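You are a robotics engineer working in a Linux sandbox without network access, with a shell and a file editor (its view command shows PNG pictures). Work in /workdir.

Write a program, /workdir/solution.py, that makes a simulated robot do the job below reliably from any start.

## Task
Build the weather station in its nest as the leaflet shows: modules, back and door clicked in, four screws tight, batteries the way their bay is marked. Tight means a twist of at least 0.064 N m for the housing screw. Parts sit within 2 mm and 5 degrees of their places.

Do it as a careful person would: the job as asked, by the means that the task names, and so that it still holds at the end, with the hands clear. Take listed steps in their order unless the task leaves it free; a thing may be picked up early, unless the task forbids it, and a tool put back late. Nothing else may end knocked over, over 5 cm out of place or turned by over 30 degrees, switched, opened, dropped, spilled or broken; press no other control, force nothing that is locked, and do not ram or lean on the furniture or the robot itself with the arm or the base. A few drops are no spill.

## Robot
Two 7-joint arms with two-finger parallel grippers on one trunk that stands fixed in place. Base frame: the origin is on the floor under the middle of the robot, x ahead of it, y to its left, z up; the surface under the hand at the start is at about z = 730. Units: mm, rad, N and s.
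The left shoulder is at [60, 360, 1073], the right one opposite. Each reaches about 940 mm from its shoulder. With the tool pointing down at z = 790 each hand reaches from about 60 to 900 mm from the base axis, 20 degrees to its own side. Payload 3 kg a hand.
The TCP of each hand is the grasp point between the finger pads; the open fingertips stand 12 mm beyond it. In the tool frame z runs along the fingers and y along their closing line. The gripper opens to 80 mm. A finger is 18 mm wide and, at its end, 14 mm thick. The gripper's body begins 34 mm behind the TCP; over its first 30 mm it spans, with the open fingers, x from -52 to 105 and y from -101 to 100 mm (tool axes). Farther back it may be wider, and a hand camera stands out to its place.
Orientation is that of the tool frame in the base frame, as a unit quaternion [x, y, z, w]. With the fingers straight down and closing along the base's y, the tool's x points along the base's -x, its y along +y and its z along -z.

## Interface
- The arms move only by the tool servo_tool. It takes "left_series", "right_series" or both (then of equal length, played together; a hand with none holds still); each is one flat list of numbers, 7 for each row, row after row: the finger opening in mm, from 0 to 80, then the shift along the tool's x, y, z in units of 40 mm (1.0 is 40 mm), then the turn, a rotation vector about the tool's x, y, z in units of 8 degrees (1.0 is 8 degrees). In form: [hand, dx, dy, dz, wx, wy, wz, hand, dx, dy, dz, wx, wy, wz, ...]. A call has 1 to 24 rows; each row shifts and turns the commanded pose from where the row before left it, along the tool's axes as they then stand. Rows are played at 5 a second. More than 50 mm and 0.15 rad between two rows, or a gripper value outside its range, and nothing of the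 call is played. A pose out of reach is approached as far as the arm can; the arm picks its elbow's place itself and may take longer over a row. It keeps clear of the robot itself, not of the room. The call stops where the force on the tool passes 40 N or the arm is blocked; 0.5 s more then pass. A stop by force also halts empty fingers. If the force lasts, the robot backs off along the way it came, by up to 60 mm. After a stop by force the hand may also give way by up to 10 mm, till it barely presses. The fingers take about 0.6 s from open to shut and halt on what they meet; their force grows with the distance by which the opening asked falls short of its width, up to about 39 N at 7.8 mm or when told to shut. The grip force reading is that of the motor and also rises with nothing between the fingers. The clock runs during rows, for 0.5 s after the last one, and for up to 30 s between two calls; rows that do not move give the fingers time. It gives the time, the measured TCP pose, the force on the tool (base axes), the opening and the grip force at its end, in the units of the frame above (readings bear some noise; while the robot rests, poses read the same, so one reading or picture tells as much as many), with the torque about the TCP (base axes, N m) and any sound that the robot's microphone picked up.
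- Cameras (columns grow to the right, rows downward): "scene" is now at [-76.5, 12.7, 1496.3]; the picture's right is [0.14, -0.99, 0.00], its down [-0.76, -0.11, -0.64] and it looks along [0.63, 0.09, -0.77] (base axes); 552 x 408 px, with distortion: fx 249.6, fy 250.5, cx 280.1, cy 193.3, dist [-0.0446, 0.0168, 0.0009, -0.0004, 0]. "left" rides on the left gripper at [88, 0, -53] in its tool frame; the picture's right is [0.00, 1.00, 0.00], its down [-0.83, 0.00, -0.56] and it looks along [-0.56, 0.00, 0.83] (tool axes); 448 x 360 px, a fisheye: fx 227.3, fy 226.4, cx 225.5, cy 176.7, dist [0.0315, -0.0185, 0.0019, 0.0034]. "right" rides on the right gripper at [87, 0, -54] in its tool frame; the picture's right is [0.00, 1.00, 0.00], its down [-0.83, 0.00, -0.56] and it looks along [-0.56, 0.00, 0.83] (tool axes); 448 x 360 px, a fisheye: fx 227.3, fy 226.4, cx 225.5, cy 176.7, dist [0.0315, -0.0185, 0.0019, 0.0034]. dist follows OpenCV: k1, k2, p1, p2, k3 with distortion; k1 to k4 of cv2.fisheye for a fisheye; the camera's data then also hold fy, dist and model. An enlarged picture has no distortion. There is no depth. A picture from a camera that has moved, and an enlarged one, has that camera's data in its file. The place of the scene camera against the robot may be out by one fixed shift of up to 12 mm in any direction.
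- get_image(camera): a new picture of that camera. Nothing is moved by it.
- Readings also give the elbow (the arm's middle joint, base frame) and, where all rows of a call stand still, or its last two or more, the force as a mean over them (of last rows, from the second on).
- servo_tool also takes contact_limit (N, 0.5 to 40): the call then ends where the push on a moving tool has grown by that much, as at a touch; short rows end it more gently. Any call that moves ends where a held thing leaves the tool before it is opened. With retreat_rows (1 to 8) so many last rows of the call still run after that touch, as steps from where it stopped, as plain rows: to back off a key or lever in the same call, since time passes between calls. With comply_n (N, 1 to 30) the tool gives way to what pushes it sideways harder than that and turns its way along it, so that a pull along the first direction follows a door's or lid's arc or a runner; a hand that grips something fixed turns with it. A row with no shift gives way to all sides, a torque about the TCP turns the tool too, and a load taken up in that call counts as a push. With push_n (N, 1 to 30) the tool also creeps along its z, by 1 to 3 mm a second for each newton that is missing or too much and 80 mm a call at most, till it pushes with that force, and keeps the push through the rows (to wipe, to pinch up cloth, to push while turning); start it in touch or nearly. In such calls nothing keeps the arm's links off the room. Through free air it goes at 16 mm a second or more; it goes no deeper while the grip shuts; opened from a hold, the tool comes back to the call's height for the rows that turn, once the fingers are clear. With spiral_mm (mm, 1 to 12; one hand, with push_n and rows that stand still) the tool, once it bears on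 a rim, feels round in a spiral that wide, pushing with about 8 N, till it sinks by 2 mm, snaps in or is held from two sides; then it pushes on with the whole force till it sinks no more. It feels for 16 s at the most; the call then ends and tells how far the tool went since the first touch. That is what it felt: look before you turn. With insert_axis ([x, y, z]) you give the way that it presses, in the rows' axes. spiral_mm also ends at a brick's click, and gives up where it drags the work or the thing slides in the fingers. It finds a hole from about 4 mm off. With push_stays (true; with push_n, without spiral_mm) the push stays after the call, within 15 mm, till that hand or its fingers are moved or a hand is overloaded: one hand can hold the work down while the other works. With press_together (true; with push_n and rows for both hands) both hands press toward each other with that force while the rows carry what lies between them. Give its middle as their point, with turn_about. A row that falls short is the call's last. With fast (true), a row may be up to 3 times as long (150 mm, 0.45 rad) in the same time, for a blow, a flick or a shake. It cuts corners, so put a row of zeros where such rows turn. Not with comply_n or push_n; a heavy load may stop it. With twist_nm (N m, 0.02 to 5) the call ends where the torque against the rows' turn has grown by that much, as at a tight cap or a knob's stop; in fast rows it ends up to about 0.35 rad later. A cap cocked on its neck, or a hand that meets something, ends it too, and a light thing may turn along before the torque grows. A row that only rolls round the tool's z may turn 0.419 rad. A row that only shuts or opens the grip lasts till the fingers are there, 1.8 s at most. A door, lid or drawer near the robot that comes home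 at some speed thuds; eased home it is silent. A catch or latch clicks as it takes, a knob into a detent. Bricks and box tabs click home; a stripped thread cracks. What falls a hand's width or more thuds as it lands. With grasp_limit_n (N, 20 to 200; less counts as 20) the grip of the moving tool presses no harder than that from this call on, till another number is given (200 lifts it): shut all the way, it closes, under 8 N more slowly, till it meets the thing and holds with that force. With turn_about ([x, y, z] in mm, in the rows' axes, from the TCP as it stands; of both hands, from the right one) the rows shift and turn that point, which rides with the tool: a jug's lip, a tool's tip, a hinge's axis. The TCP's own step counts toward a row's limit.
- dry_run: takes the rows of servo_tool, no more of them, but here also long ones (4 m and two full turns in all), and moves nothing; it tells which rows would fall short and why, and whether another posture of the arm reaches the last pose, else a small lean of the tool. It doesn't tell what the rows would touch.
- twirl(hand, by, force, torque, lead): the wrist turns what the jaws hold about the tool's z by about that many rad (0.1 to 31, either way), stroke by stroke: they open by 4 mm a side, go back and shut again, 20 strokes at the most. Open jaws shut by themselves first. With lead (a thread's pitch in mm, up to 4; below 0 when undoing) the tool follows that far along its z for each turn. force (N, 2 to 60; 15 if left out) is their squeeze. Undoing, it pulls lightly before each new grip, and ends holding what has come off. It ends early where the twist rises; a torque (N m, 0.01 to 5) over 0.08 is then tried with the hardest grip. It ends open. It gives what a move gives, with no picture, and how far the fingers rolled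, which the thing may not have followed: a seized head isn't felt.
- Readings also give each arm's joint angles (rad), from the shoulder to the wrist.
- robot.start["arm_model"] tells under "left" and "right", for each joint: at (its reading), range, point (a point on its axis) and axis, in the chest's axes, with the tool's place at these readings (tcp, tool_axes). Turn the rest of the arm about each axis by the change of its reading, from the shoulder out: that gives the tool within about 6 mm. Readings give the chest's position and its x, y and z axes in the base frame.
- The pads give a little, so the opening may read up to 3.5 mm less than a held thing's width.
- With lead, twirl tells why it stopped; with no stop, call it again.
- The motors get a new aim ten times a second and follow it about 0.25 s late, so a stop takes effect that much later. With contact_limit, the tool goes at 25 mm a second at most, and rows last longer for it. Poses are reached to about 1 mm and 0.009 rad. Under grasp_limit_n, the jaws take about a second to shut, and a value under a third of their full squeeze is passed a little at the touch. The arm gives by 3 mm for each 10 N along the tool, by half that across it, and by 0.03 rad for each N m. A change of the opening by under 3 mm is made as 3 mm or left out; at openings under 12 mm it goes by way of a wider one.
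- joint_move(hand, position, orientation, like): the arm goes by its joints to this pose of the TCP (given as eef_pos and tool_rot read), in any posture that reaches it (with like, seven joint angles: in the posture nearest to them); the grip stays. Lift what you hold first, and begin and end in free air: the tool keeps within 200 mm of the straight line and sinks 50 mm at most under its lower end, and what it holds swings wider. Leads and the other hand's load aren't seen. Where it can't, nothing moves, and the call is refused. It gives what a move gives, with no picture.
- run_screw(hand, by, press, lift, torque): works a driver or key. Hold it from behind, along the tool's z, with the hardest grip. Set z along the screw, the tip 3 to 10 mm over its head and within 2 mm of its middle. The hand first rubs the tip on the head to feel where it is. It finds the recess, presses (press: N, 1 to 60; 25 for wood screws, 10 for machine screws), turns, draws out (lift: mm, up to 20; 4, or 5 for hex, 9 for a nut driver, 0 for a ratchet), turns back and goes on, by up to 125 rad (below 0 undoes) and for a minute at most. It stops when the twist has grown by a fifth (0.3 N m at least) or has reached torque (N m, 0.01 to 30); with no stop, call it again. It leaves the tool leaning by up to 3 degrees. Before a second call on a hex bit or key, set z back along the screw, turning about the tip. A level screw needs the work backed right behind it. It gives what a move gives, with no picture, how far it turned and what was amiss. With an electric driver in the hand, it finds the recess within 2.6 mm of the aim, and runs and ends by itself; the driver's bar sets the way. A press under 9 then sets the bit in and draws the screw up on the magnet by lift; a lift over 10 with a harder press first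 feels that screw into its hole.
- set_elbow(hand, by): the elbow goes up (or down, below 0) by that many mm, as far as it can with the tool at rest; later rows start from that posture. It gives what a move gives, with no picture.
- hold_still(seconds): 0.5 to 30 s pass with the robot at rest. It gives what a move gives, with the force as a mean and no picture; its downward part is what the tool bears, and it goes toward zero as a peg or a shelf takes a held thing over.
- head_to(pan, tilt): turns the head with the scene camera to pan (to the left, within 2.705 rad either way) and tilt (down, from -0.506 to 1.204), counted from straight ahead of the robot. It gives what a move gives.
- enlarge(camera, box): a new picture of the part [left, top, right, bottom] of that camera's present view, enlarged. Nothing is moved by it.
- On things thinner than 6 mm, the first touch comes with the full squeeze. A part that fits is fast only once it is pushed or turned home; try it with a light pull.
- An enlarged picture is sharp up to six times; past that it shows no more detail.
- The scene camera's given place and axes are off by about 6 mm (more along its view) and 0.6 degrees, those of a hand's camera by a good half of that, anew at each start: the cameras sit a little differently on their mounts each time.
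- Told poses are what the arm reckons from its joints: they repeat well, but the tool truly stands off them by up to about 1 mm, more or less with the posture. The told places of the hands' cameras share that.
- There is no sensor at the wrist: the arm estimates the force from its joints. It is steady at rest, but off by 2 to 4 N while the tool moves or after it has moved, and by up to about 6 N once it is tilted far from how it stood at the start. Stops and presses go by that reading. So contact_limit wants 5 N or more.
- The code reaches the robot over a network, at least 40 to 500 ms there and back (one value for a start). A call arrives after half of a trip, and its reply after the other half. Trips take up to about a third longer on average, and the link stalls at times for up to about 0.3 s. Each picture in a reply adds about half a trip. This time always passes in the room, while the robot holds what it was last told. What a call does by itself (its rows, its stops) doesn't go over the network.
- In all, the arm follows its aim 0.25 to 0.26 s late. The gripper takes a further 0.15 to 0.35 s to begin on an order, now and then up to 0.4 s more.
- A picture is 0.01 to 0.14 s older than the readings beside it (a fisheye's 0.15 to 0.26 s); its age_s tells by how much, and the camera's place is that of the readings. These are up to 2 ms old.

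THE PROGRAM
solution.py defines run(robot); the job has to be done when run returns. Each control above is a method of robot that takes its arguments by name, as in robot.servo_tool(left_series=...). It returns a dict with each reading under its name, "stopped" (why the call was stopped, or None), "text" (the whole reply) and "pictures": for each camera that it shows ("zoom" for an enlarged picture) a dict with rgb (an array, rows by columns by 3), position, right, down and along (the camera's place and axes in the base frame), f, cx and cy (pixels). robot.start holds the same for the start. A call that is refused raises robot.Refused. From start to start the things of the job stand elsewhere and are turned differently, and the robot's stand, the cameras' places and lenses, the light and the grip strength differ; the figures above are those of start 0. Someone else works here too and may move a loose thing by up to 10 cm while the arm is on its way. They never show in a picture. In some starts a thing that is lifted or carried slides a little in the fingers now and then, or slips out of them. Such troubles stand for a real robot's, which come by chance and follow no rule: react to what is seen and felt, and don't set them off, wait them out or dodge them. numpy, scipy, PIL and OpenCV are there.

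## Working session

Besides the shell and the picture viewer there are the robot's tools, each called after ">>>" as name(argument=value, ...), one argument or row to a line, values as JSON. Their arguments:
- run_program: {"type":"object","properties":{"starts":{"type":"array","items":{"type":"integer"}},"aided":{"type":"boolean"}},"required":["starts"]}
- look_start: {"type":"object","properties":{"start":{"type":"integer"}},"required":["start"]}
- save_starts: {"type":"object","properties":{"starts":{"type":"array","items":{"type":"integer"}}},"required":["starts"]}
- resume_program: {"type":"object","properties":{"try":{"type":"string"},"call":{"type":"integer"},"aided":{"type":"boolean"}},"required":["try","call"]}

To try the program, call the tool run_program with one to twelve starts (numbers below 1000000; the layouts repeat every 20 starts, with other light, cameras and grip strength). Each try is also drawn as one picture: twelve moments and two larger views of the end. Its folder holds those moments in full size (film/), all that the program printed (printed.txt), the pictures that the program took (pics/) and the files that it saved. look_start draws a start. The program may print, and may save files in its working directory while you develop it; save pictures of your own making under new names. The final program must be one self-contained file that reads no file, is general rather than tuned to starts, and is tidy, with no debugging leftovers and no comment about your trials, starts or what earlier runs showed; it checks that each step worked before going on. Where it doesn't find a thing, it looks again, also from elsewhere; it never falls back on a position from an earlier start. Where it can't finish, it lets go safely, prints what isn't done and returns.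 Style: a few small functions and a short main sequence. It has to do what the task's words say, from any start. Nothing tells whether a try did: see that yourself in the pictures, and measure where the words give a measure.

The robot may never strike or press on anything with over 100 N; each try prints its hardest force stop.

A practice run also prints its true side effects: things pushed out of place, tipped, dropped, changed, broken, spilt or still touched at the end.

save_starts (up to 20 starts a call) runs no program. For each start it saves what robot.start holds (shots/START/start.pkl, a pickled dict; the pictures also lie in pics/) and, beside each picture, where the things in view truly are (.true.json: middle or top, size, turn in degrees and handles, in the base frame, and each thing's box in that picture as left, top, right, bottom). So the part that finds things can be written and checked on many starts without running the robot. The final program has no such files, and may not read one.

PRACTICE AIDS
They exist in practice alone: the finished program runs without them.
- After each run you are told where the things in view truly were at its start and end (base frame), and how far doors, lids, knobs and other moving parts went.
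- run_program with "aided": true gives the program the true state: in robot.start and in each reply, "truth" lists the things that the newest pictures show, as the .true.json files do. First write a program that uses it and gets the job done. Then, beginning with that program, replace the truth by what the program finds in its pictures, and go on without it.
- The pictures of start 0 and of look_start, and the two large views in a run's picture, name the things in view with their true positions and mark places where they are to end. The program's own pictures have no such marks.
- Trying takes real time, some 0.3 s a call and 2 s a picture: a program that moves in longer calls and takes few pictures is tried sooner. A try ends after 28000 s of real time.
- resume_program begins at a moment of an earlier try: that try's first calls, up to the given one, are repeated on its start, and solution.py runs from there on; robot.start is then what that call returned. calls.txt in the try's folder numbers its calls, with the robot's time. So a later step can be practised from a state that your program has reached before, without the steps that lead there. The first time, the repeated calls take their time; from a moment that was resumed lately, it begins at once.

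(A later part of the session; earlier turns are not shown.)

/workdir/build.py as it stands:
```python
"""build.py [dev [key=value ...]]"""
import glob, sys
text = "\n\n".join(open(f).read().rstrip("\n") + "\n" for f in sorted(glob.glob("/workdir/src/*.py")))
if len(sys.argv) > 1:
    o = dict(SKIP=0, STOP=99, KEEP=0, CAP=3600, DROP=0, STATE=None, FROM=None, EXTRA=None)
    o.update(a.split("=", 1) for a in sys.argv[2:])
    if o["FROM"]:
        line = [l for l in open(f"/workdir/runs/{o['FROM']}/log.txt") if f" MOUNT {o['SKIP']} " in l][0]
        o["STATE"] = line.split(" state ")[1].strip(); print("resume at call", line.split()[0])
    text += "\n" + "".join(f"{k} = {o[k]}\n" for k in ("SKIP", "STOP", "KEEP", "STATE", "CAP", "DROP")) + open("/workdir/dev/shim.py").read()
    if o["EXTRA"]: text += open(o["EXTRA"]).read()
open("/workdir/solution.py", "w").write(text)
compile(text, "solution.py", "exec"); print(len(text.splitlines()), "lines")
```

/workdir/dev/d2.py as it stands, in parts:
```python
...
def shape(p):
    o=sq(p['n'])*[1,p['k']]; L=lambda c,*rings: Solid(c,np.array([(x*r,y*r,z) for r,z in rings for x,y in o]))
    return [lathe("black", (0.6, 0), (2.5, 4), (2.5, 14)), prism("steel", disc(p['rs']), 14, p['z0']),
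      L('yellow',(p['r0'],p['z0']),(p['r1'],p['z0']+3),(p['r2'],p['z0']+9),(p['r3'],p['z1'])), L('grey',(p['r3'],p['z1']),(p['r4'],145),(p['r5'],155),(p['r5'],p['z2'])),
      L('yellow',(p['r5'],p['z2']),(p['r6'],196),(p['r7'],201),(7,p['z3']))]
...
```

```bash
cd /workdir && grep -v "try q" runs/061_start404/log.txt | cut -c1-190 | head -50; cat dev/lg.sh
```

```text
#1 222s     head_to right  [379.2, -519.7, 950.7] F [-0.5, 1.3, -0.1] T [-0.15, 0.0, 0.05] 
#4 222s MOUNT 0 display glass state [[[1.0, -0.000227, 0.000364, 667.426827], [0.000227, 1.0, -0.000799, -24.840693], [-0.000364, 0.000799, 1.0, 745.000055], [0.0, 0.0, 0.0, 1.0]], [[1.0, 0.
#15 229s      head matches 0.15[609. 202.] 0.07[594. 118.]
#17 239s   hand matches 0.24[609. 133.] 0.09[627. 191.] 0.09[631. 242.] 0.09[652. 319.]
#25 251s   identify left GLASS s0.24 q0.78 [605.3 138.5 751.7] lean[  5.1 -26. ] yaw6.5 TRUE d=[-0.3 -0.6  0. ] yaw-83.0 tilt25
#36 268s   lower left left 0.5 err [ 0.  -0.1  0.5] [ 0.3  0.2 -0. ] [604.7 138.3 765.5] lean[0.3 0.2] yaw-67 F [-0.7, -0.8, -0.9]
#37 273s     servo_tool left 6 [560.6, 138.4, 757.8] F [1.4, -0.2, 5.9] T [0.3, -0.02, -0.14] 
#38 275s   DRAGGED [604.7 138.4 753. ]
#40 278s   hand matches 0.36[564. 138.] 0.18[561. 178.] 0.11[648. 255.] 0.10[583. 204.]
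#48 290s   identify left GLASS s0.36 q0.79 [566.9 138.6 742.6] lean[3.1 1.1] yaw13.4 TRUE d=[-1.   0.5  0.1] yaw-77.0 tilt3
#57 308s   fit locate FRONT q0.82 moved [ 0.  -0.1  0.1] [-0. -0. -0.] [667.5 -24.9 745.1] lean[ 0. -0.] yaw0.0 TRUE d=[-0.5  0.1  1.5] yaw-90.0 tilt0
#57 308s  TAKE display glass fit right pitch 0 placer right twist 14 stretch 630 open 53 cost 0.6 crowd 0.00
#66 321s   fit take GLASS q0.87 moved [ 0.2 -0.2 -0.2] [ 0.  -0.4  0.1] [567.2 138.4 742.4] lean[3.2 0.7] yaw13.5 TRUE d=[-0.8  0.3 -0.1] yaw-77.0 tilt3
#78 337s   lower right left -0.1 err [-0.2  0.5 -0.1] [-0.2 -0.  -0.2] [568.1 134.3 754.5] lean[-0.2 -0. ] yaw103 F [-1.3, 0.0, 0.0]
#79 339s   gripped right display glass fit w 42.4 slip [ 0.4  0.  -0. ] [-0.  -3.4  0. ]
#81 341s   fit check_load GLASS q0.90 moved [-0.9 -0.7  0.1] [ 0.2  0.  -0.1]
#81 341s     slip [-0.5 -0.7  0.1] [ 0.2 -3.4 -0.1] w 42.4 TRUE d=[ 0.2  1.2 -0.2] yaw-77.0 tilt4
#83 344s   fit check_load GLASS q0.67 moved [-0.7 -0.5 -0.2] [ 0.2  0.2 -0.3]
#83 344s     slip [-0.3 -0.6 -0.2] [ 0.2 -3.2 -0.3] w 42.4 TRUE d=[-0.   0.4 -0.3] yaw-105.0 tilt1
#91 356s   lower right left 2.2 err [-0.8  0.6  2.8] [ 0.1  0.  -0.2] [666.1 -13.7 772.1] lean[-3.1  0.2] yaw90 F [-1.4, 0.1, 0.7]
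#102 370s   fit check_seated GLASS q0.61 moved [ 0.4 -0.1  0.7] [-0.5  1.4 -0.5] [667.8 -10.  749.3] lean[-0.5  1.4] yaw-0.5 TRUE d=[-0.2  0.   0.8] yaw-90.0 tilt0
#102 370s PRINT Stopped, because dev stop. Not done: the inner parts and the back; the screws; the batteries and the door.
#103 376s PRINT real 143 s, cpu 7 s, sim 376 s
#!/bin/bash
# lg.sh RUN FROM TO : log lines between two call numbers
grep -v "try q\|head matches" /workdir/runs/$1/log.txt | sed 's/ state .*//' | awk -v a=${2:-0} -v b=${3:-99999} '{n=substr($1,2)+0; if(n>=a&&n<=b)print}' | cut -c1-${4:-200}
```

```bash
cd /workdir && python3 build.py && awk 'length>120' solution.py | wc -l; cp solution.py dev/final_v1.py
```

```text
1599 lines
0
```

>>> run_program(
  starts=[500,501,502,503,504,505,506,507,508,509,510,511],
)

```text
start 500: the program ran to its end; ended at 2052 s after 1358 calls; force stops 0; side effects: none; picture: runs/062_start500/film.png
truly, at the start (base frame, mm): display glass middle [466.0, 350.0, 747.0], turned -90.0 degrees; backlight panel middle [550.0, 350.0, 747.0], turned -90.0 degrees; speaker middle [563.0, -278.0, 745.0], turned -109.0 degrees; main board middle [668.0, -195.0, 752.0], turned -90.0 degrees; key block middle [606.0, -220.0, 749.0], turned 24.0 degrees; radio module middle [673.0, -63.0, 745.0], turned -158.0 degrees; pressure module middle [626.0, -79.0, 744.0], turned 35.0 degrees; station back housing middle [668.0, 355.0, 750.0], turned -90.0 degrees; housing screw middle [468.0, 201.0, 750.0], turned -90.0 degrees; housing screw middle [461.0, -21.0, 741.0], turned 53.0 degrees; housing screw middle [472.0, 28.0, 741.0], turned 149.0 degrees; housing screw middle [484.0, -34.0, 741.0], turned 178.0 degrees; battery door middle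 [483.0, -160.0, 749.0], turned -90.0 degrees; black and copper battery middle [477.0, -90.0, 745.0], turned 124.0 degrees; black and copper battery middle [619.0, -320.0, 745.0], turned 78.0 degrees; battery cradle middle [473.0, -265.0, 742.0], turned -90.0 degrees
truly, at the end (base frame, mm): display glass middle [568.0, 88.0, 750.0], turned -90.0 degrees; backlight panel middle [568.0, 88.0, 753.0], turned -90.0 degrees; speaker middle [567.0, -24.0, 756.0], turned -144.0 degrees; main board middle [568.0, 70.0, 763.0], turned -90.0 degrees; key block middle [568.0, 71.0, 770.0], turned 90.0 degrees; radio module middle [567.0, 42.0, 766.0], turned -90.0 degrees; pressure module middle [567.0, 14.0, 765.0], turned 0.0 degrees; station back housing middle [568.0, 73.0, 768.0], turned -90.0 degrees; housing screw middle [586.0, 179.0, 776.0], turned -84.0 degrees; housing screw middle [596.0, -23.0, 776.0], turned 111.0 degrees; housing screw middle [550.0, 179.0, 776.0], turned -44.0 degrees; battery door middle [568.0, 140.0, 781.0], turned -90.0 degrees; black and copper battery middle [577.0, 140.0, 770.0], turned -90.0 degrees; black and copper battery middle [559.0, 140.0, 770.0], turned -90.0 degrees; glass rest middle [508.0, 350.0, 742.0], turned -90.0 degrees; shield roof middle [645.0, 548.0, 738.0], turned -90.0 degrees
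The weather station is built.

start 501: the program ran to its end; ended at 2210 s after 1504 calls; force stops 0; side effects: none; picture: runs/062_start501/film.png
truly, at the start (base frame, mm): display glass middle [516.0, 350.0, 747.0], turned -90.0 degrees; backlight panel middle [600.0, 350.0, 747.0], turned -90.0 degrees; speaker middle [590.0, -265.0, 745.0], turned 125.0 degrees; main board middle [718.0, -195.0, 752.0], turned -90.0 degrees; key block middle [623.0, -225.0, 749.0], turned -90.0 degrees; radio module middle [516.0, -68.0, 745.0], turned 117.0 degrees; pressure module middle [794.0, -195.0, 737.0], turned 163.0 degrees; station back housing middle [718.0, 355.0, 750.0], turned -90.0 degrees; housing screw middle [518.0, 201.0, 750.0], turned -90.0 degrees; housing screw middle [518.0, 167.0, 750.0], turned -90.0 degrees; housing screw middle [533.0, -6.0, 741.0], turned -132.0 degrees; housing screw middle [545.0, 82.0, 741.0], turned 90.0 degrees; battery door middle [533.0, -160.0, 749.0], turned -90.0 degrees; black and copper battery middle [603.0, -329.0, 745.0], turned 155.0 degrees; black and copper battery middle [725.0, -62.0, 745.0], turned 65.0 degrees; screw rack middle [518.0, 150.0, 743.0], turned 0.0 degrees
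truly, at the end (base frame, mm): display glass middle [618.0, 87.0, 750.0], turned -90.0 degrees; backlight panel middle [617.0, 85.0, 756.0], turned -91.0 degrees; speaker middle [617.0, -25.0, 756.0], turned 55.0 degrees; main board middle [618.0, 70.0, 765.0], turned -90.0 degrees; key block middle [618.0, 71.0, 771.0], turned -90.0 degrees; radio module middle [618.0, 42.0, 768.0], turned -90.0 degrees; pressure module middle [618.0, 14.0, 768.0], turned 90.0 degrees; station back housing middle [618.0, 72.0, 768.0], turned -90.0 degrees; housing screw middle [636.0, 178.0, 776.0], turned -124.0 degrees; housing screw middle [600.0, 178.0, 776.0], turned -82.0 degrees; housing screw middle [645.0, -24.0, 776.0], turned -47.0 degrees; battery door middle [618.0, 139.0, 781.0], turned -90.0 degrees; black and copper battery middle [609.0, 139.0, 770.0], turned -90.0 degrees; black and copper battery middle [627.0, 139.0, 771.0], turned -90.0 degrees; glass rest middle [558.0, 350.0, 742.0], turned -90.0 degrees; battery cradle middle [523.0, -265.0, 742.0], turned -90.0 degrees
Trying again: the right hand was stopped: stopped in row 10 (right hand): the held thing left the tool; the commanded pose is now the measured one.
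The weather station is built.

start 502: the program ran to its end; ended at 2358 s after 1615 calls; force stops 0; side effects: none; picture: runs/062_start502/film.png
truly, at the start (base frame, mm): display glass middle [416.0, 300.0, 747.0], turned -90.0 degrees; backlight panel middle [500.0, 300.0, 747.0], turned -90.0 degrees; speaker middle [506.0, -340.0, 745.0], turned 28.0 degrees; main board middle [618.0, -245.0, 752.0], turned -90.0 degrees; key block middle [531.0, -260.0, 749.0], turned -80.0 degrees; radio module middle [406.0, -400.0, 741.0], turned 5.0 degrees; pressure module middle [374.0, -392.0, 737.0], turned -179.0 degrees; station back housing middle [670.0, 335.0, 747.0], turned 8.0 degrees; housing screw middle [436.0, -50.0, 741.0], turned 97.0 degrees; housing screw middle [418.0, 117.0, 750.0], turned -90.0 degrees; housing screw middle [442.0, 31.0, 741.0], turned 162.0 degrees; housing screw middle [411.0, -52.0, 741.0], turned -157.0 degrees; battery door middle [433.0, -210.0, 749.0], turned -90.0 degrees; black and copper battery middle [665.0, -108.0, 745.0], turned 3.0 degrees; black and copper battery middle [355.0, -204.0, 745.0], turned -46.0 degrees; station front housing middle [518.0, 25.0, 761.0], turned -90.0 degrees
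truly, at the end (base frame, mm): display glass middle [518.0, 39.0, 750.0], turned -90.0 degrees; backlight panel middle [518.0, 39.0, 753.0], turned -90.0 degrees; speaker middle [518.0, -74.0, 756.0], turned -30.0 degrees; main board middle [518.0, 20.0, 763.0], turned -90.0 degrees; key block middle [518.0, 21.0, 770.0], turned -90.0 degrees; station back housing middle [519.0, 23.0, 768.0], turned -90.0 degrees; housing screw middle [490.0, -73.0, 776.0], turned 108.0 degrees; housing screw middle [501.0, 129.0, 776.0], turned -99.0 degrees; housing screw middle [537.0, 129.0, 776.0], turned -160.0 degrees; housing screw middle [546.0, -73.0, 776.0], turned -99.0 degrees; battery door middle [519.0, 90.0, 781.0], turned -90.0 degrees; black and copper battery middle [528.0, 90.0, 770.0], turned -91.0 degrees; black and copper battery middle [510.0, 90.0, 770.0], turned -91.0 degrees; blue plug middle [574.0, -450.0, 736.0], turned 0.0 degrees; battery cradle middle [423.0, -315.0, 742.0], turned -90.0 degrees; spacer middle [584.0, 600.0, 743.0], turned -90.0 degrees
The weather station is built.

start 503: the program ran to its end; ended at 2226 s after 1392 calls; force stops 0; side effects: none; picture: runs/062_start503/film.png
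truly, at the start (base frame, mm): display glass middle [516.0, 200.0, 747.0], turned -90.0 degrees; backlight panel middle [600.0, 200.0, 747.0], turned -90.0 degrees; speaker middle [638.0, -434.0, 745.0], turned -113.0 degrees; main board middle [718.0, -345.0, 752.0], turned -90.0 degrees; key block middle [592.0, -415.0, 749.0], turned -157.0 degrees; radio module middle [733.0, -68.0, 745.0], turned 61.0 degrees; pressure module middle [443.0, -310.0, 744.0], turned -33.0 degrees; station back housing middle [718.0, 205.0, 750.0], turned -90.0 degrees; housing screw middle [518.0, 51.0, 750.0], turned -90.0 degrees; housing screw middle [518.0, 17.0, 750.0], turned -90.0 degrees; housing screw middle [521.0, -137.0, 741.0], turned -173.0 degrees; housing screw middle [534.0, -98.0, 741.0], turned -123.0 degrees; battery door middle [533.0, -310.0, 749.0], turned -90.0 degrees; black and copper battery middle [504.0, -482.0, 745.0], turned 176.0 degrees; black and copper battery middle [581.0, -304.0, 745.0], turned -76.0 degrees; battery cradle middle [523.0, -415.0, 742.0], turned -90.0 degrees
truly, at the end (base frame, mm): display glass middle [617.0, -62.0, 750.0], turned -89.0 degrees; backlight panel middle [617.0, -62.0, 753.0], turned -89.0 degrees; speaker middle [619.0, -174.0, 756.0], turned -152.0 degrees; main board middle [617.0, -79.0, 763.0], turned -89.0 degrees; key block middle [617.0, -79.0, 770.0], turned -89.0 degrees; radio module middle [617.0, -107.0, 766.0], turned -90.0 degrees; pressure module middle [618.0, -135.0, 765.0], turned 0.0 degrees; station back housing middle [617.0, -77.0, 768.0], turned -89.0 degrees; housing screw middle [598.0, 29.0, 776.0], turned -176.0 degrees; battery door middle [616.0, -10.0, 781.0], turned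 -89.0 degrees; black and copper battery middle [607.0, -10.0, 770.0], turned -89.0 degrees; black and copper battery middle [625.0, -10.0, 770.0], turned -89.0 degrees; battery cradle middle [523.0, -415.0, 742.0], turned -90.0 degrees; cover rest middle [533.0, -310.0, 742.0], turned -90.0 degrees; spacer middle [684.0, 500.0, 743.0], turned -90.0 degrees; blue plug middle [674.0, -550.0, 736.0], turned 0.0 degrees
The weather station is built.

start 504: the program ran to its end; ended at 5052 s after 3949 calls; force stops 0; side effects: none; picture: runs/062_start504/film.png
truly, at the start (base frame, mm): display glass middle [566.0, 250.0, 747.0], turned -90.0 degrees; backlight panel middle [650.0, 250.0, 747.0], turned -90.0 degrees; speaker middle [673.0, -385.0, 745.0], turned -90.0 degrees; main board middle [768.0, -295.0, 752.0], turned -90.0 degrees; key block middle [644.0, -337.0, 749.0], turned -179.0 degrees; radio module middle [799.0, -1.0, 745.0], turned -24.0 degrees; pressure module middle [781.0, -404.0, 744.0], turned 37.0 degrees; station back housing middle [768.0, 255.0, 750.0], turned -90.0 degrees; battery door middle [583.0, -260.0, 749.0], turned -90.0 degrees; black and copper battery middle [706.0, -259.0, 745.0], turned 107.0 degrees; black and copper battery middle [584.0, -423.0, 745.0], turned 148.0 degrees; battery cradle middle [573.0, -365.0, 742.0], turned -90.0 degrees; cover rest middle [583.0, -260.0, 742.0], turned -90.0 degrees; cross screwdriver middle [518.0, -110.0, 753.0], turned -90.0 degrees; screw rack middle [568.0, 50.0, 743.0], turned 0.0 degrees; light blue kit board middle [648.0, -25.0, 734.0], turned -90.0 degrees
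truly, at the end (base frame, mm): display glass middle [669.0, -7.0, 750.0], turned -90.0 degrees; backlight panel middle [669.0, -7.0, 753.0], turned -90.0 degrees; speaker middle [668.0, -119.0, 756.0], turned 180.0 degrees; main board middle [669.0, -25.0, 763.0], turned -91.0 degrees; key block middle [669.0, -24.0, 770.0], turned -91.0 degrees; radio module middle [669.0, -53.0, 766.0], turned -90.0 degrees; station back housing middle [669.0, -22.0, 768.0], turned -90.0 degrees; battery door middle [583.0, -260.0, 749.0], turned -90.0 degrees; black and copper battery middle [520.0, 156.0, 745.0], turned -69.0 degrees; black and copper battery middle [661.0, 45.0, 777.0], turned -93.0 degrees; battery cradle middle [573.0, -365.0, 742.0], turned -90.0 degrees; cover rest middle [583.0, -260.0, 742.0], turned -90.0 degrees; blue plug middle [724.0, -500.0, 736.0], turned 0.0 degrees; glass rest middle [608.0, 250.0, 742.0], turned -90.0 degrees; spacer middle [734.0, 550.0, 743.0], turned -90.0 degrees; shield roof middle [745.0, 448.0, 738.0], turned -90.0 degrees
Trying again: the fingers have no room at the screw.
Trying again: the fingers have no room at the screw.
Trying again: the fingers have no room at the screw.
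Trying again: the fingers have no room at the screw.
Trying again: the fingers have no room at the screw.
Trying again: it does not click home.
Trying again: the fingers have no room at the battery.
Trying again: the battery does not go in.
Trying again: the battery does not go in.
Trying again: the battery does not go in.
Trying again: the battery does not go in.
Trying again: the battery does not go in.
Trying again: the battery has slid in the fingers.
Trying again: the battery does not go in.
Trying again: the battery does not go in.
Trying again: the battery has slid in the fingers.
Trying again: the battery does not go in.
Trying again: the battery does not go in.
Trying again: the battery does not go in.
Trying again: the battery has slid in the fingers.
Trying again: the battery does not go in.
Trying again: the battery does not go in.
Trying again: the battery does not go in.
Stopped, because it went wrong again and again. Not done: the batteries and the door.

start 505: the program ran to its end; ended at 2853 s after 1673 calls; force stops 0; side effects: none; picture: runs/062_start505/film.png
truly, at the start (base frame, mm): display glass middle [566.0, 200.0, 747.0], turned -90.0 degrees; backlight panel middle [650.0, 200.0, 747.0], turned -90.0 degrees; speaker middle [701.0, -419.0, 745.0], turned 100.0 degrees; main board middle [768.0, -345.0, 752.0], turned -90.0 degrees; key block middle [673.0, -375.0, 749.0], turned -90.0 degrees; radio module middle [806.0, -80.0, 745.0], turned -81.0 degrees; pressure module middle [630.0, -497.0, 736.0], turned -70.0 degrees; station back housing middle [830.0, 264.0, 748.0], turned 176.0 degrees; housing screw middle [558.0, -146.0, 741.0], turned 116.0 degrees; housing screw middle [564.0, -108.0, 741.0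], turned 177.0 degrees; housing screw middle [592.0, -4.0, 741.0], turned -112.0 degrees; battery door middle [583.0, -310.0, 749.0], turned -90.0 degrees; black and copper battery middle [633.0, -320.0, 745.0], turned -115.0 degrees; black and copper battery middle [524.0, -315.0, 745.0], turned 122.0 degrees; station front housing middle [668.0, -75.0, 761.0], turned -90.0 degrees; screw rack middle [568.0, 0.0, 743.0], turned 0.0 degrees
truly, at the end (base frame, mm): display glass middle [668.0, -62.0, 750.0], turned -91.0 degrees; backlight panel middle [668.0, -62.0, 753.0], turned -90.0 degrees; speaker middle [667.0, -173.0, 756.0], turned 46.0 degrees; main board middle [668.0, -79.0, 763.0], turned -90.0 degrees; key block middle [667.0, -77.0, 770.0], turned -90.0 degrees; radio module middle [668.0, -107.0, 766.0], turned -91.0 degrees; pressure module middle [667.0, -135.0, 765.0], turned -90.0 degrees; station back housing middle [668.0, -76.0, 768.0], turned -90.0 degrees; housing screw middle [639.0, -172.0, 776.0], turned 120.0 degrees; housing screw middle [650.0, 30.0, 776.0], turned 139.0 degrees; housing screw middle [686.0, 30.0, 776.0], turned -73.0 degrees; battery door middle [668.0, -9.0, 781.0], turned -90.0 degrees; black and copper battery middle [677.0, -9.0, 770.0], turned -90.0 degrees; black and copper battery middle [659.0, -9.0, 771.0], turned -91.0 degrees; battery cradle middle [573.0, -415.0, 742.0], turned -90.0 degrees; cover rest middle [583.0, -310.0, 742.0], turned -90.0 degrees
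The weather station is built.

start 506: the program ran to its end; ended at 481 s after 439 calls; force stops 0; side effects: none; picture: runs/062_start506/film.png
truly, at the start (base frame, mm): display glass middle [516.0, 250.0, 747.0], turned -90.0 degrees; backlight panel middle [600.0, 250.0, 747.0], turned -90.0 degrees; speaker middle [646.0, -362.0, 745.0], turned 107.0 degrees; main board middle [718.0, -295.0, 752.0], turned -90.0 degrees; key block middle [602.0, -357.0, 749.0], turned -32.0 degrees; radio module middle [784.0, -270.0, 743.0], turned 140.0 degrees; pressure module middle [430.0, -394.0, 744.0], turned 147.0 degrees; station back housing middle [718.0, 255.0, 750.0], turned -90.0 degrees; housing screw middle [518.0, 101.0, 750.0], turned -90.0 degrees; housing screw middle [509.0, -146.0, 741.0], turned 136.0 degrees; housing screw middle [535.0, -136.0, 741.0], turned -154.0 degrees; housing screw middle [507.0, -70.0, 741.0], turned -119.0 degrees; battery door middle [533.0, -260.0, 749.0], turned -90.0 degrees; black and copper battery middle [734.0, -152.0, 745.0], turned -158.0 degrees; black and copper battery middle [577.0, -465.0, 737.0], turned 128.0 degrees; battery cradle middle [523.0, -365.0, 742.0], turned -90.0 degrees
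truly, at the end (base frame, mm): display glass middle [618.0, -9.0, 750.0], turned -90.0 degrees; backlight panel middle [618.0, -10.0, 753.0], turned -90.0 degrees; speaker middle [617.0, -121.0, 756.0], turned 59.0 degrees; main board middle [617.0, -27.0, 763.0], turned -90.0 degrees; key block middle [618.0, -25.0, 770.0], turned 90.0 degrees; radio module middle [827.0, -295.0, 737.0], turned 116.0 degrees; pressure module middle [430.0, -394.0, 744.0], turned 147.0 degrees; station back housing middle [718.0, 255.0, 750.0], turned -90.0 degrees; battery door middle [533.0, -260.0, 749.0], turned -90.0 degrees; black and copper battery middle [734.0, -152.0, 745.0], turned -158.0 degrees; black and copper battery middle [577.0, -465.0, 737.0], turned 128.0 degrees; battery cradle middle [523.0, -365.0, 742.0], turned -90.0 degrees; blue plug middle [674.0, -500.0, 736.0], turned 0.0 degrees; cover rest middle [533.0, -260.0, 742.0], turned -90.0 degrees; spacer middle [684.0, 550.0, 743.0], turned -90.0 degrees; glass rest middle [558.0, 250.0, 742.0], turned -90.0 degrees
Stopped, because the radio module lies where no hand can take it. Not done: the inner parts and the back; the screws; the batteries and the door.

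start 507: the program ran to its end; ended at 2601 s after 1574 calls; force stops 0; side effects: none; picture: runs/062_start507/film.png
truly, at the start (base frame, mm): display glass middle [516.0, 350.0, 747.0], turned -90.0 degrees; backlight panel middle [600.0, 350.0, 747.0], turned -90.0 degrees; speaker middle [623.0, -285.0, 745.0], turned -90.0 degrees; main board middle [718.0, -195.0, 752.0], turned -90.0 degrees; key block middle [623.0, -225.0, 749.0], turned -90.0 degrees; radio module middle [762.0, 93.0, 745.0], turned -33.0 degrees; pressure module middle [772.0, -27.0, 744.0], turned 145.0 degrees; station back housing middle [718.0, 355.0, 750.0], turned -90.0 degrees; housing screw middle [534.0, 15.0, 741.0], turned -140.0 degrees; housing screw middle [514.0, 59.0, 741.0], turned -99.0 degrees; housing screw middle [506.0, 11.0, 741.0], turned 174.0 degrees; housing screw middle [543.0, 142.0, 741.0], turned 167.0 degrees; battery door middle [533.0, -160.0, 749.0], turned -90.0 degrees; black and copper battery middle [455.0, -287.0, 745.0], turned 121.0 degrees; black and copper battery middle [445.0, -218.0, 745.0], turned 9.0 degrees; screw rack middle [518.0, 150.0, 743.0], turned 0.0 degrees
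truly, at the end (base frame, mm): display glass middle [618.0, 90.0, 750.0], turned -90.0 degrees; backlight panel middle [618.0, 90.0, 753.0], turned -90.0 degrees; speaker middle [619.0, -22.0, 756.0], turned -153.0 degrees; main board middle [619.0, 72.0, 763.0], turned -90.0 degrees; key block middle [619.0, 73.0, 770.0], turned -90.0 degrees; radio module middle [619.0, 44.0, 766.0], turned -89.0 degrees; pressure module middle [619.0, 16.0, 765.0], turned -90.0 degrees; station back housing middle [619.0, 75.0, 768.0], turned -90.0 degrees; housing screw middle [647.0, -21.0, 776.0], turned -113.0 degrees; housing screw middle [600.0, 181.0, 776.0], turned -44.0 degrees; housing screw middle [636.0, 181.0, 776.0], turned -119.0 degrees; housing screw middle [591.0, -21.0, 776.0], turned 130.0 degrees; battery door middle [618.0, 142.0, 781.0], turned -90.0 degrees; black and copper battery middle [609.0, 142.0, 770.0], turned -89.0 degrees; black and copper battery middle [627.0, 142.0, 771.0], turned -89.0 degrees; glass rest middle [558.0, 350.0, 742.0], turned -90.0 degrees
The weather station is built.

start 508: the program ran to its end; ended at 3006 s after 1760 calls; force stops 0; side effects: none; picture: runs/062_start508/film.png
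truly, at the start (base frame, mm): display glass middle [566.0, 200.0, 747.0], turned -90.0 degrees; backlight panel middle [650.0, 200.0, 747.0], turned -90.0 degrees; speaker middle [702.0, -443.0, 745.0], turned -71.0 degrees; main board middle [768.0, -345.0, 752.0], turned -90.0 degrees; key block middle [644.0, -380.0, 749.0], turned -76.0 degrees; radio module middle [799.0, -105.0, 745.0], turned 54.0 degrees; pressure module middle [506.0, -499.0, 737.0], turned 100.0 degrees; station back housing middle [768.0, 205.0, 750.0], turned -90.0 degrees; battery door middle [583.0, -310.0, 749.0], turned -90.0 degrees; black and copper battery middle [509.0, -356.0, 745.0], turned -130.0 degrees; black and copper battery middle [711.0, -389.0, 745.0], turned -88.0 degrees; battery cradle middle [573.0, -415.0, 742.0], turned -90.0 degrees; cover rest middle [583.0, -310.0, 742.0], turned -90.0 degrees; cross screwdriver middle [518.0, -160.0, 753.0], turned -90.0 degrees; screw rack middle [568.0, 0.0, 743.0], turned 0.0 degrees; glass rest middle [608.0, 200.0, 742.0], turned -90.0 degrees
truly, at the end (base frame, mm): display glass middle [670.0, -61.0, 750.0], turned -90.0 degrees; backlight panel middle [670.0, -61.0, 753.0], turned -90.0 degrees; speaker middle [670.0, -173.0, 756.0], turned -150.0 degrees; main board middle [670.0, -79.0, 763.0], turned -90.0 degrees; key block middle [671.0, -79.0, 770.0], turned -90.0 degrees; radio module middle [670.0, -107.0, 766.0], turned -90.0 degrees; pressure module middle [670.0, -135.0, 765.0], turned 90.0 degrees; station back housing middle [670.0, -76.0, 768.0], turned -90.0 degrees; housing screw middle [652.0, 30.0, 776.0], turned -17.0 degrees; battery door middle [670.0, -9.0, 781.0], turned -90.0 degrees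; black and copper battery middle [679.0, -9.0, 771.0], turned -89.0 degrees; black and copper battery middle [661.0, -9.0, 770.0], turned -91.0 degrees; battery cradle middle [573.0, -415.0, 742.0], turned -90.0 degrees; cover rest middle [583.0, -310.0, 742.0], turned -90.0 degrees; blue plug middle [724.0, -550.0, 736.0], turned 0.0 degrees; shield roof middle [745.0, 398.0, 738.0], turned -90.0 degrees
Trying again: the left hand fell short of its aim.
Trying again: the left hand fell short of its aim.
The weather station is built.

start 509: the program ran to its end; ended at 3278 s after 1785 calls; force stops 0; side effects: none; picture: runs/062_start509/film.png
truly, at the start (base frame, mm): display glass middle [466.0, 200.0, 747.0], turned -90.0 degrees; backlight panel middle [550.0, 200.0, 747.0], turned -90.0 degrees; speaker middle [590.0, -437.0, 745.0], turned 44.0 degrees; main board middle [668.0, -345.0, 752.0], turned -90.0 degrees; key block middle [573.0, -375.0, 749.0], turned -90.0 degrees; radio module middle [639.0, -243.0, 745.0], turned 51.0 degrees; pressure module middle [702.0, -70.0, 744.0], turned -157.0 degrees; station back housing middle [668.0, 205.0, 750.0], turned -90.0 degrees; housing screw middle [468.0, 51.0, 750.0], turned -90.0 degrees; housing screw middle [470.0, -82.0, 741.0], turned -68.0 degrees; housing screw middle [479.0, -137.0, 741.0], turned -100.0 degrees; housing screw middle [495.0, -57.0, 741.0], turned -118.0 degrees; battery door middle [483.0, -310.0, 749.0], turned -90.0 degrees; black and copper battery middle [417.0, -324.0, 745.0], turned 68.0 degrees; black and copper battery middle [411.0, -402.0, 745.0], turned -148.0 degrees; cover rest middle [483.0, -310.0, 742.0], turned -90.0 degrees
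truly, at the end (base frame, mm): display glass middle [568.0, -62.0, 750.0], turned -90.0 degrees; backlight panel middle [568.0, -62.0, 753.0], turned -90.0 degrees; speaker middle [569.0, -173.0, 756.0], turned -34.0 degrees; main board middle [568.0, -79.0, 763.0], turned -90.0 degrees; key block middle [568.0, -78.0, 770.0], turned -90.0 degrees; radio module middle [568.0, -107.0, 766.0], turned -90.0 degrees; pressure module middle [568.0, -135.0, 765.0], turned -179.0 degrees; station back housing middle [568.0, -76.0, 768.0], turned -90.0 degrees; housing screw middle [585.0, 30.0, 776.0], turned -99.0 degrees; housing screw middle [549.0, 30.0, 776.0], turned -114.0 degrees; housing screw middle [541.0, -173.0, 776.0], turned -122.0 degrees; housing screw middle [597.0, -172.0, 776.0], turned 31.0 degrees; battery door middle [568.0, -9.0, 781.0], turned -89.0 degrees; black and copper battery middle [577.0, -9.0, 770.0], turned -90.0 degrees; black and copper battery middle [559.0, -9.0, 770.0], turned -89.0 degrees; battery cradle middle [473.0, -415.0, 742.0], turned -90.0 degrees
Trying again: the fingers have no room at the screw.
Trying again: the fingers have no room at the screw.
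Trying again: the fingers have no room at the screw.
Trying again: the fingers have no room at the screw.
Trying again: the fingers have no room at the screw.
Trying again: a screw does not come tight.
The weather station is built.

start 510: the program ran to its end; ended at 5143 s after 3219 calls; force stops 0; side effects: none; picture: runs/062_start510/film.png
truly, at the start (base frame, mm): display glass middle [516.0, 200.0, 747.0], turned -90.0 degrees; backlight panel middle [600.0, 200.0, 747.0], turned -90.0 degrees; speaker middle [638.0, -421.0, 745.0], turned 41.0 degrees; main board middle [718.0, -345.0, 752.0], turned -90.0 degrees; key block middle [623.0, -375.0, 749.0], turned -90.0 degrees; radio module middle [640.0, -478.0, 745.0], turned 89.0 degrees; pressure module middle [735.0, -178.0, 744.0], turned -56.0 degrees; station back housing middle [718.0, 205.0, 750.0], turned -90.0 degrees; battery door middle [533.0, -310.0, 749.0], turned -90.0 degrees; black and copper battery middle [455.0, -294.0, 745.0], turned 8.0 degrees; black and copper battery middle [583.0, -474.0, 745.0], turned 163.0 degrees; battery cradle middle [523.0, -415.0, 742.0], turned -90.0 degrees; cover rest middle [533.0, -310.0, 742.0], turned -90.0 degrees; screw rack middle [518.0, 0.0, 743.0], turned 0.0 degrees; cross screwdriver middle [468.0, -160.0, 753.0], turned -90.0 degrees; station front housing middle [618.0, -75.0, 761.0], turned -90.0 degrees
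truly, at the end (base frame, mm): display glass middle [620.0, -61.0, 750.0], turned -90.0 degrees; backlight panel middle [620.0, -62.0, 753.0], turned -90.0 degrees; speaker middle [618.0, -173.0, 756.0], turned -50.0 degrees; main board middle [619.0, -79.0, 763.0], turned -90.0 degrees; key block middle [620.0, -78.0, 770.0], turned -90.0 degrees; radio module middle [619.0, -107.0, 766.0], turned -90.0 degrees; pressure module middle [619.0, -135.0, 765.0], turned 0.0 degrees; station back housing middle [619.0, -76.0, 768.0], turned -91.0 degrees; battery door middle [533.0, -310.0, 749.0], turned -90.0 degrees; black and copper battery middle [455.0, -294.0, 745.0], turned 8.0 degrees; black and copper battery middle [583.0, -474.0, 745.0], turned 163.0 degrees; battery cradle middle [523.0, -415.0, 742.0], turned -90.0 degrees; cover rest middle [533.0, -310.0, 742.0], turned -90.0 degrees; blue plug middle [674.0, -550.0, 736.0], turned 0.0 degrees; spacer middle [684.0, 500.0, 743.0], turned -90.0 degrees; shield roof middle [695.0, 398.0, 738.0], turned -90.0 degrees
Trying again: the back has slid in the fingers.
Trying again: the left hand fell short of its aim.
Trying again: the screw does not go in.
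Trying again: the screw does not go in.
Trying again: the screw does not go in.
Trying again: the screw does not go in.
Trying again: the screw does not go in.
Trying again: the screw has slid in the fingers.
Trying again: the screw has slid in the fingers.
Trying again: the screw has slid in the fingers.
Trying again: the screw does not go in.
Trying again: the screw does not go in.
Trying again: the screw does not go in.
Trying again: the screw does not go in.
Trying again: the screw does not go in.
Trying again: the screw does not go in.
Trying again: the screw does not go in.
Trying again: the screw does not go in.
Trying again: the screw does not go in.
Stopped, because it went wrong again and again. Not done: the screws; the batteries and the door.

start 511: the program ran to its end; ended at 2550 s after 1664 calls; force stops 0; side effects: none; picture: runs/062_start511/film.png
truly, at the start (base frame, mm): display glass middle [516.0, 350.0, 747.0], turned -90.0 degrees; backlight panel middle [600.0, 350.0, 747.0], turned -90.0 degrees; speaker middle [561.0, -217.0, 745.0], turned 8.0 degrees; main board middle [718.0, -195.0, 752.0], turned -90.0 degrees; key block middle [642.0, -266.0, 749.0], turned -128.0 degrees; radio module middle [443.0, -173.0, 745.0], turned 69.0 degrees; pressure module middle [531.0, -105.0, 744.0], turned -27.0 degrees; station back housing middle [718.0, 355.0, 750.0], turned -90.0 degrees; housing screw middle [535.0, 17.0, 741.0], turned -150.0 degrees; housing screw middle [543.0, 83.0, 741.0], turned -150.0 degrees; housing screw middle [517.0, 52.0, 741.0], turned 174.0 degrees; battery door middle [533.0, -160.0, 749.0], turned -90.0 degrees; black and copper battery middle [554.0, -348.0, 742.0], turned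 61.0 degrees; black and copper battery middle [700.0, -307.0, 745.0], turned 67.0 degrees; screw rack middle [518.0, 150.0, 743.0], turned 0.0 degrees; glass rest middle [558.0, 350.0, 742.0], turned -90.0 degrees
truly, at the end (base frame, mm): display glass middle [618.0, 90.0, 750.0], turned -90.0 degrees; backlight panel middle [617.0, 90.0, 753.0], turned -90.0 degrees; speaker middle [619.0, -22.0, 756.0], turned -33.0 degrees; main board middle [618.0, 72.0, 763.0], turned -90.0 degrees; key block middle [617.0, 73.0, 770.0], turned -89.0 degrees; radio module middle [618.0, 44.0, 766.0], turned -89.0 degrees; pressure module middle [618.0, 16.0, 765.0], turned 0.0 degrees; station back housing middle [618.0, 75.0, 768.0], turned -90.0 degrees; housing screw middle [635.0, 181.0, 776.0], turned -24.0 degrees; housing screw middle [599.0, 181.0, 776.0], turned -93.0 degrees; housing screw middle [590.0, -21.0, 776.0], turned 100.0 degrees; housing screw middle [646.0, -21.0, 776.0], turned 60.0 degrees; battery door middle [617.0, 142.0, 781.0], turned -90.0 degrees; black and copper battery middle [627.0, 142.0, 770.0], turned -90.0 degrees; black and copper battery middle [608.0, 142.0, 770.0], turned -90.0 degrees; glass rest middle [558.0, 350.0, 742.0], turned -90.0 degrees
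Trying again: the left hand was stopped: stopped in row 6 (left hand): the held thing left the tool; the commanded pose is now the measured one.
Trying again: the right hand was stopped: stopped in row 15 (right hand): the held thing left the tool; the commanded pose is now the measured one.
The weather station is built.
```

```bash
cd /workdir; ls runs/062_start501; cat dev/pic.py; head -c 600 runs/062_start501/calls.txt; cat runs/062_start501/printed.txt; sed -n 115,215p runs/062_start501/calls.txt | awk '{printf "%s:%s:%s  ", $1,$2,$4}'
```

```text
calls.txt
film
film.png
pics
printed.txt
solution.py
import sys,glob,os,cv2,numpy as np
run=sys.argv[1]
calls=[int(l.split()[0]) for l in open(f'/workdir/runs/{run}/calls.txt') if 'enlarge' in l]
pics=sorted(glob.glob(f'/workdir/runs/{run}/pics/*_zoom.png'),key=lambda p:int(os.path.basename(p).split('_')[0]))
m=dict(zip(calls,pics)); ims=[]
for a in sys.argv[2:]:
    n=min(m,key=lambda c:abs(c-int(a))); print(n,m[n]); im=cv2.imread(m[n]); ims.append(cv2.resize(im,None,fx=560/im.shape[0],fy=560/im.shape[0],interpolation=cv2.INTER_CUBIC))
cv2.imwrite('/workdir/dev/m.png',np.hstack(ims))
1 1.1 s head_to
2 1.1 s get_image
3 1.3 s get_image
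4 1.4 s get_image
5 4.2 s servo_tool
6 7.2 s servo_tool
7 7.3 s enlarge
8 8.5 s servo_tool
9 12.1 s servo_tool
10 12.1 s enlarge
11 14.2 s servo_tool
12 14.2 s enlarge
13 16.0 s servo_tool
14 16.1 s enlarge
15 18.5 s servo_tool
16 18.6 s enlarge
17 20.4 s servo_tool
18 20.4 s enlarge
19 24.0 s servo_tool
20 24.1 s enlarge
21 25.5 s servo_tool
22 25.6 s enlarge
23 27.6 s servo_tool
24 27.6 s enlarge
25 29.4 s servo_tool
26 29.5 s enlarge
27 33.1 s servo_tool
28 33.2 s enlarge
29 35.0 s servo_tool
30 35.0 s enlarge
31 37.2 s servo_tool
32 37.3 Trying again: the right hand was stopped: stopped in row 10 (right hand): the held thing left the tool; the commanded pose is now the measured one.
The weather station is built.
115:141.3:servo_tool  116:141.3:enlarge  117:143.2:servo_tool  118:143.2:enlarge  119:145.0:servo_tool  120:145.1:enlarge  121:147.0:servo_tool  122:148.0:servo_tool  123:148.9:servo_tool  124:149.9:servo_tool  125:150.9:servo_tool  126:151.8:servo_tool  127:152.8:servo_tool  128:153.7:servo_tool  129:154.7:servo_tool  130:155.6:servo_tool  131:156.6:servo_tool  132:157.6:servo_tool  133:159.2:servo_tool  134:160.6:servo_tool  135:160.6:enlarge  136:163.9:servo_tool  137:163.9:enlarge  138:165.4:servo_tool  139:166.3:servo_tool  140:167.3:servo_tool  141:168.2:servo_tool  142:169.2:servo_tool  143:170.2:servo_tool  144:171.1:servo_tool  145:172.1:servo_tool  146:173.0:servo_tool  147:174.0:servo_tool  148:175.2:servo_tool  149:177.2:servo_tool  150:177.2:enlarge  151:179.1:servo_tool  152:179.1:enlarge  153:180.9:servo_tool  154:181.0:enlarge  155:182.8:servo_tool  156:182.8:enlarge  157:186.9:servo_tool  158:187.0:enlarge  159:187.1:enlarge  160:187.2:enlarge  161:187.3:enlarge  162:187.4:enlarge  163:187.5:enlarge  164:187.7:enlarge  165:187.8:enlarge  166:187.9:enlarge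  167:188.0:enlarge  168:191.3:servo_tool  169:191.4:enlarge  170:194.4:servo_tool  171:194.5:enlarge  172:196.3:servo_tool  173:196.3:enlarge  174:198.6:servo_tool  175:198.6:enlarge  176:200.4:servo_tool  177:200.5:enlarge  178:204.4:servo_tool  179:204.4:enlarge  180:206.2:servo_tool  181:206.3:enlarge  182:208.3:servo_tool  183:208.4:enlarge  184:210.2:servo_tool  185:210.3:enlarge  186:211.7:servo_tool  187:213.4:servo_tool  188:213.5:enlarge  189:215.3:servo_tool  190:215.4:enlarge  191:217.2:servo_tool  192:217.2:enlarge  193:219.0:servo_tool  194:219.1:enlarge  195:221.0:servo_tool  196:221.9:servo_tool  197:222.9:servo_tool  198:223.9:servo_tool  199:224.8:servo_tool  200:225.8:servo_tool  201:226.7:servo_tool  202:227.7:servo_tool  203:228.7:servo_tool  204:229.6:servo_tool  205:230.6:servo_tool  206:231.5:servo_tool  207:233.2:servo_tool  208:234.5:servo_tool  209:234.6:enlarge  210:237.2:servo_tool  211:237.3:enlarge  212:238.7:servo_tool  213:239.7:servo_tool  214:240.6:servo_tool  215:241.6:servo_tool  
```

```bash
cd /workdir && sed -n 215,240p runs/062_start501/calls.txt | awk '{printf "%s:%s:%s  ", $1,$2,$4}'; cat > dev/pics.py <<'EOF'
import sys,glob,os,cv2,numpy as np
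run=sys.argv[1]; H=int(sys.argv[2]); cols=int(sys.argv[3])
calls=[int(l.split()[0]) for l in open(f'/workdir/runs/{run}/calls.txt') if 'enlarge' in l]
pics=sorted(glob.glob(f'/workdir/runs/{run}/pics/*_zoom.png'),key=lambda p:int(os.path.basename(p).split('_')[0]))
m=dict(zip(calls,pics)); ims=[]; ns=[]
for a in sys.argv[4:]:
    if '-' in a: lo,hi=map(int,a.split('-')); ns+=[c for c in m if lo<=c<=hi]
    else: ns.append(min(m,key=lambda c:abs(c-int(a))))
for n in ns:
    im=cv2.imread(m[n]); k=H/max(im.shape[:2]); im=cv2.resize(im,None,fx=k,fy=k,interpolation=cv2.INTER_AREA if k<1 else cv2.INTER_CUBIC)[:H,:H]
    im=np.pad(im,((0,H-im.shape[0]),(0,H-im.shape[1]),(0,0)))
    cv2.putText(im,str(n),(3,14),0,.5,(0,0,0),3); cv2.putText(im,str(n),(3,14),0,.5,(0,255,255),1); ims.append(im)
ims+=[ims[0]*0]*(-len(ims)%cols)
cv2.imwrite('/workdir/dev/m.png',np.vstack([np.hstack(ims[i:i+cols]) for i in range(0,len(ims),cols)]))
EOF
python3 dev/pics.py 062_start501 350 4 150-156 209-232
```

```text
215:241.6:servo_tool  216:242.6:servo_tool  217:243.5:servo_tool  218:244.5:servo_tool  219:245.4:servo_tool  220:246.6:servo_tool  221:247.5:servo_tool  222:248.3:servo_tool  223:250.3:servo_tool  224:250.3:enlarge  225:252.2:servo_tool  226:252.3:enlarge  227:254.1:servo_tool  228:254.2:enlarge  229:256.0:servo_tool  230:256.0:enlarge  231:260.1:servo_tool  232:261.9:joint_move  233:262.0:enlarge  234:262.1:enlarge  235:262.2:enlarge  236:262.3:enlarge  237:262.4:enlarge  238:262.5:enlarge  239:262.6:enlarge  240:262.7:enlarge  
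```

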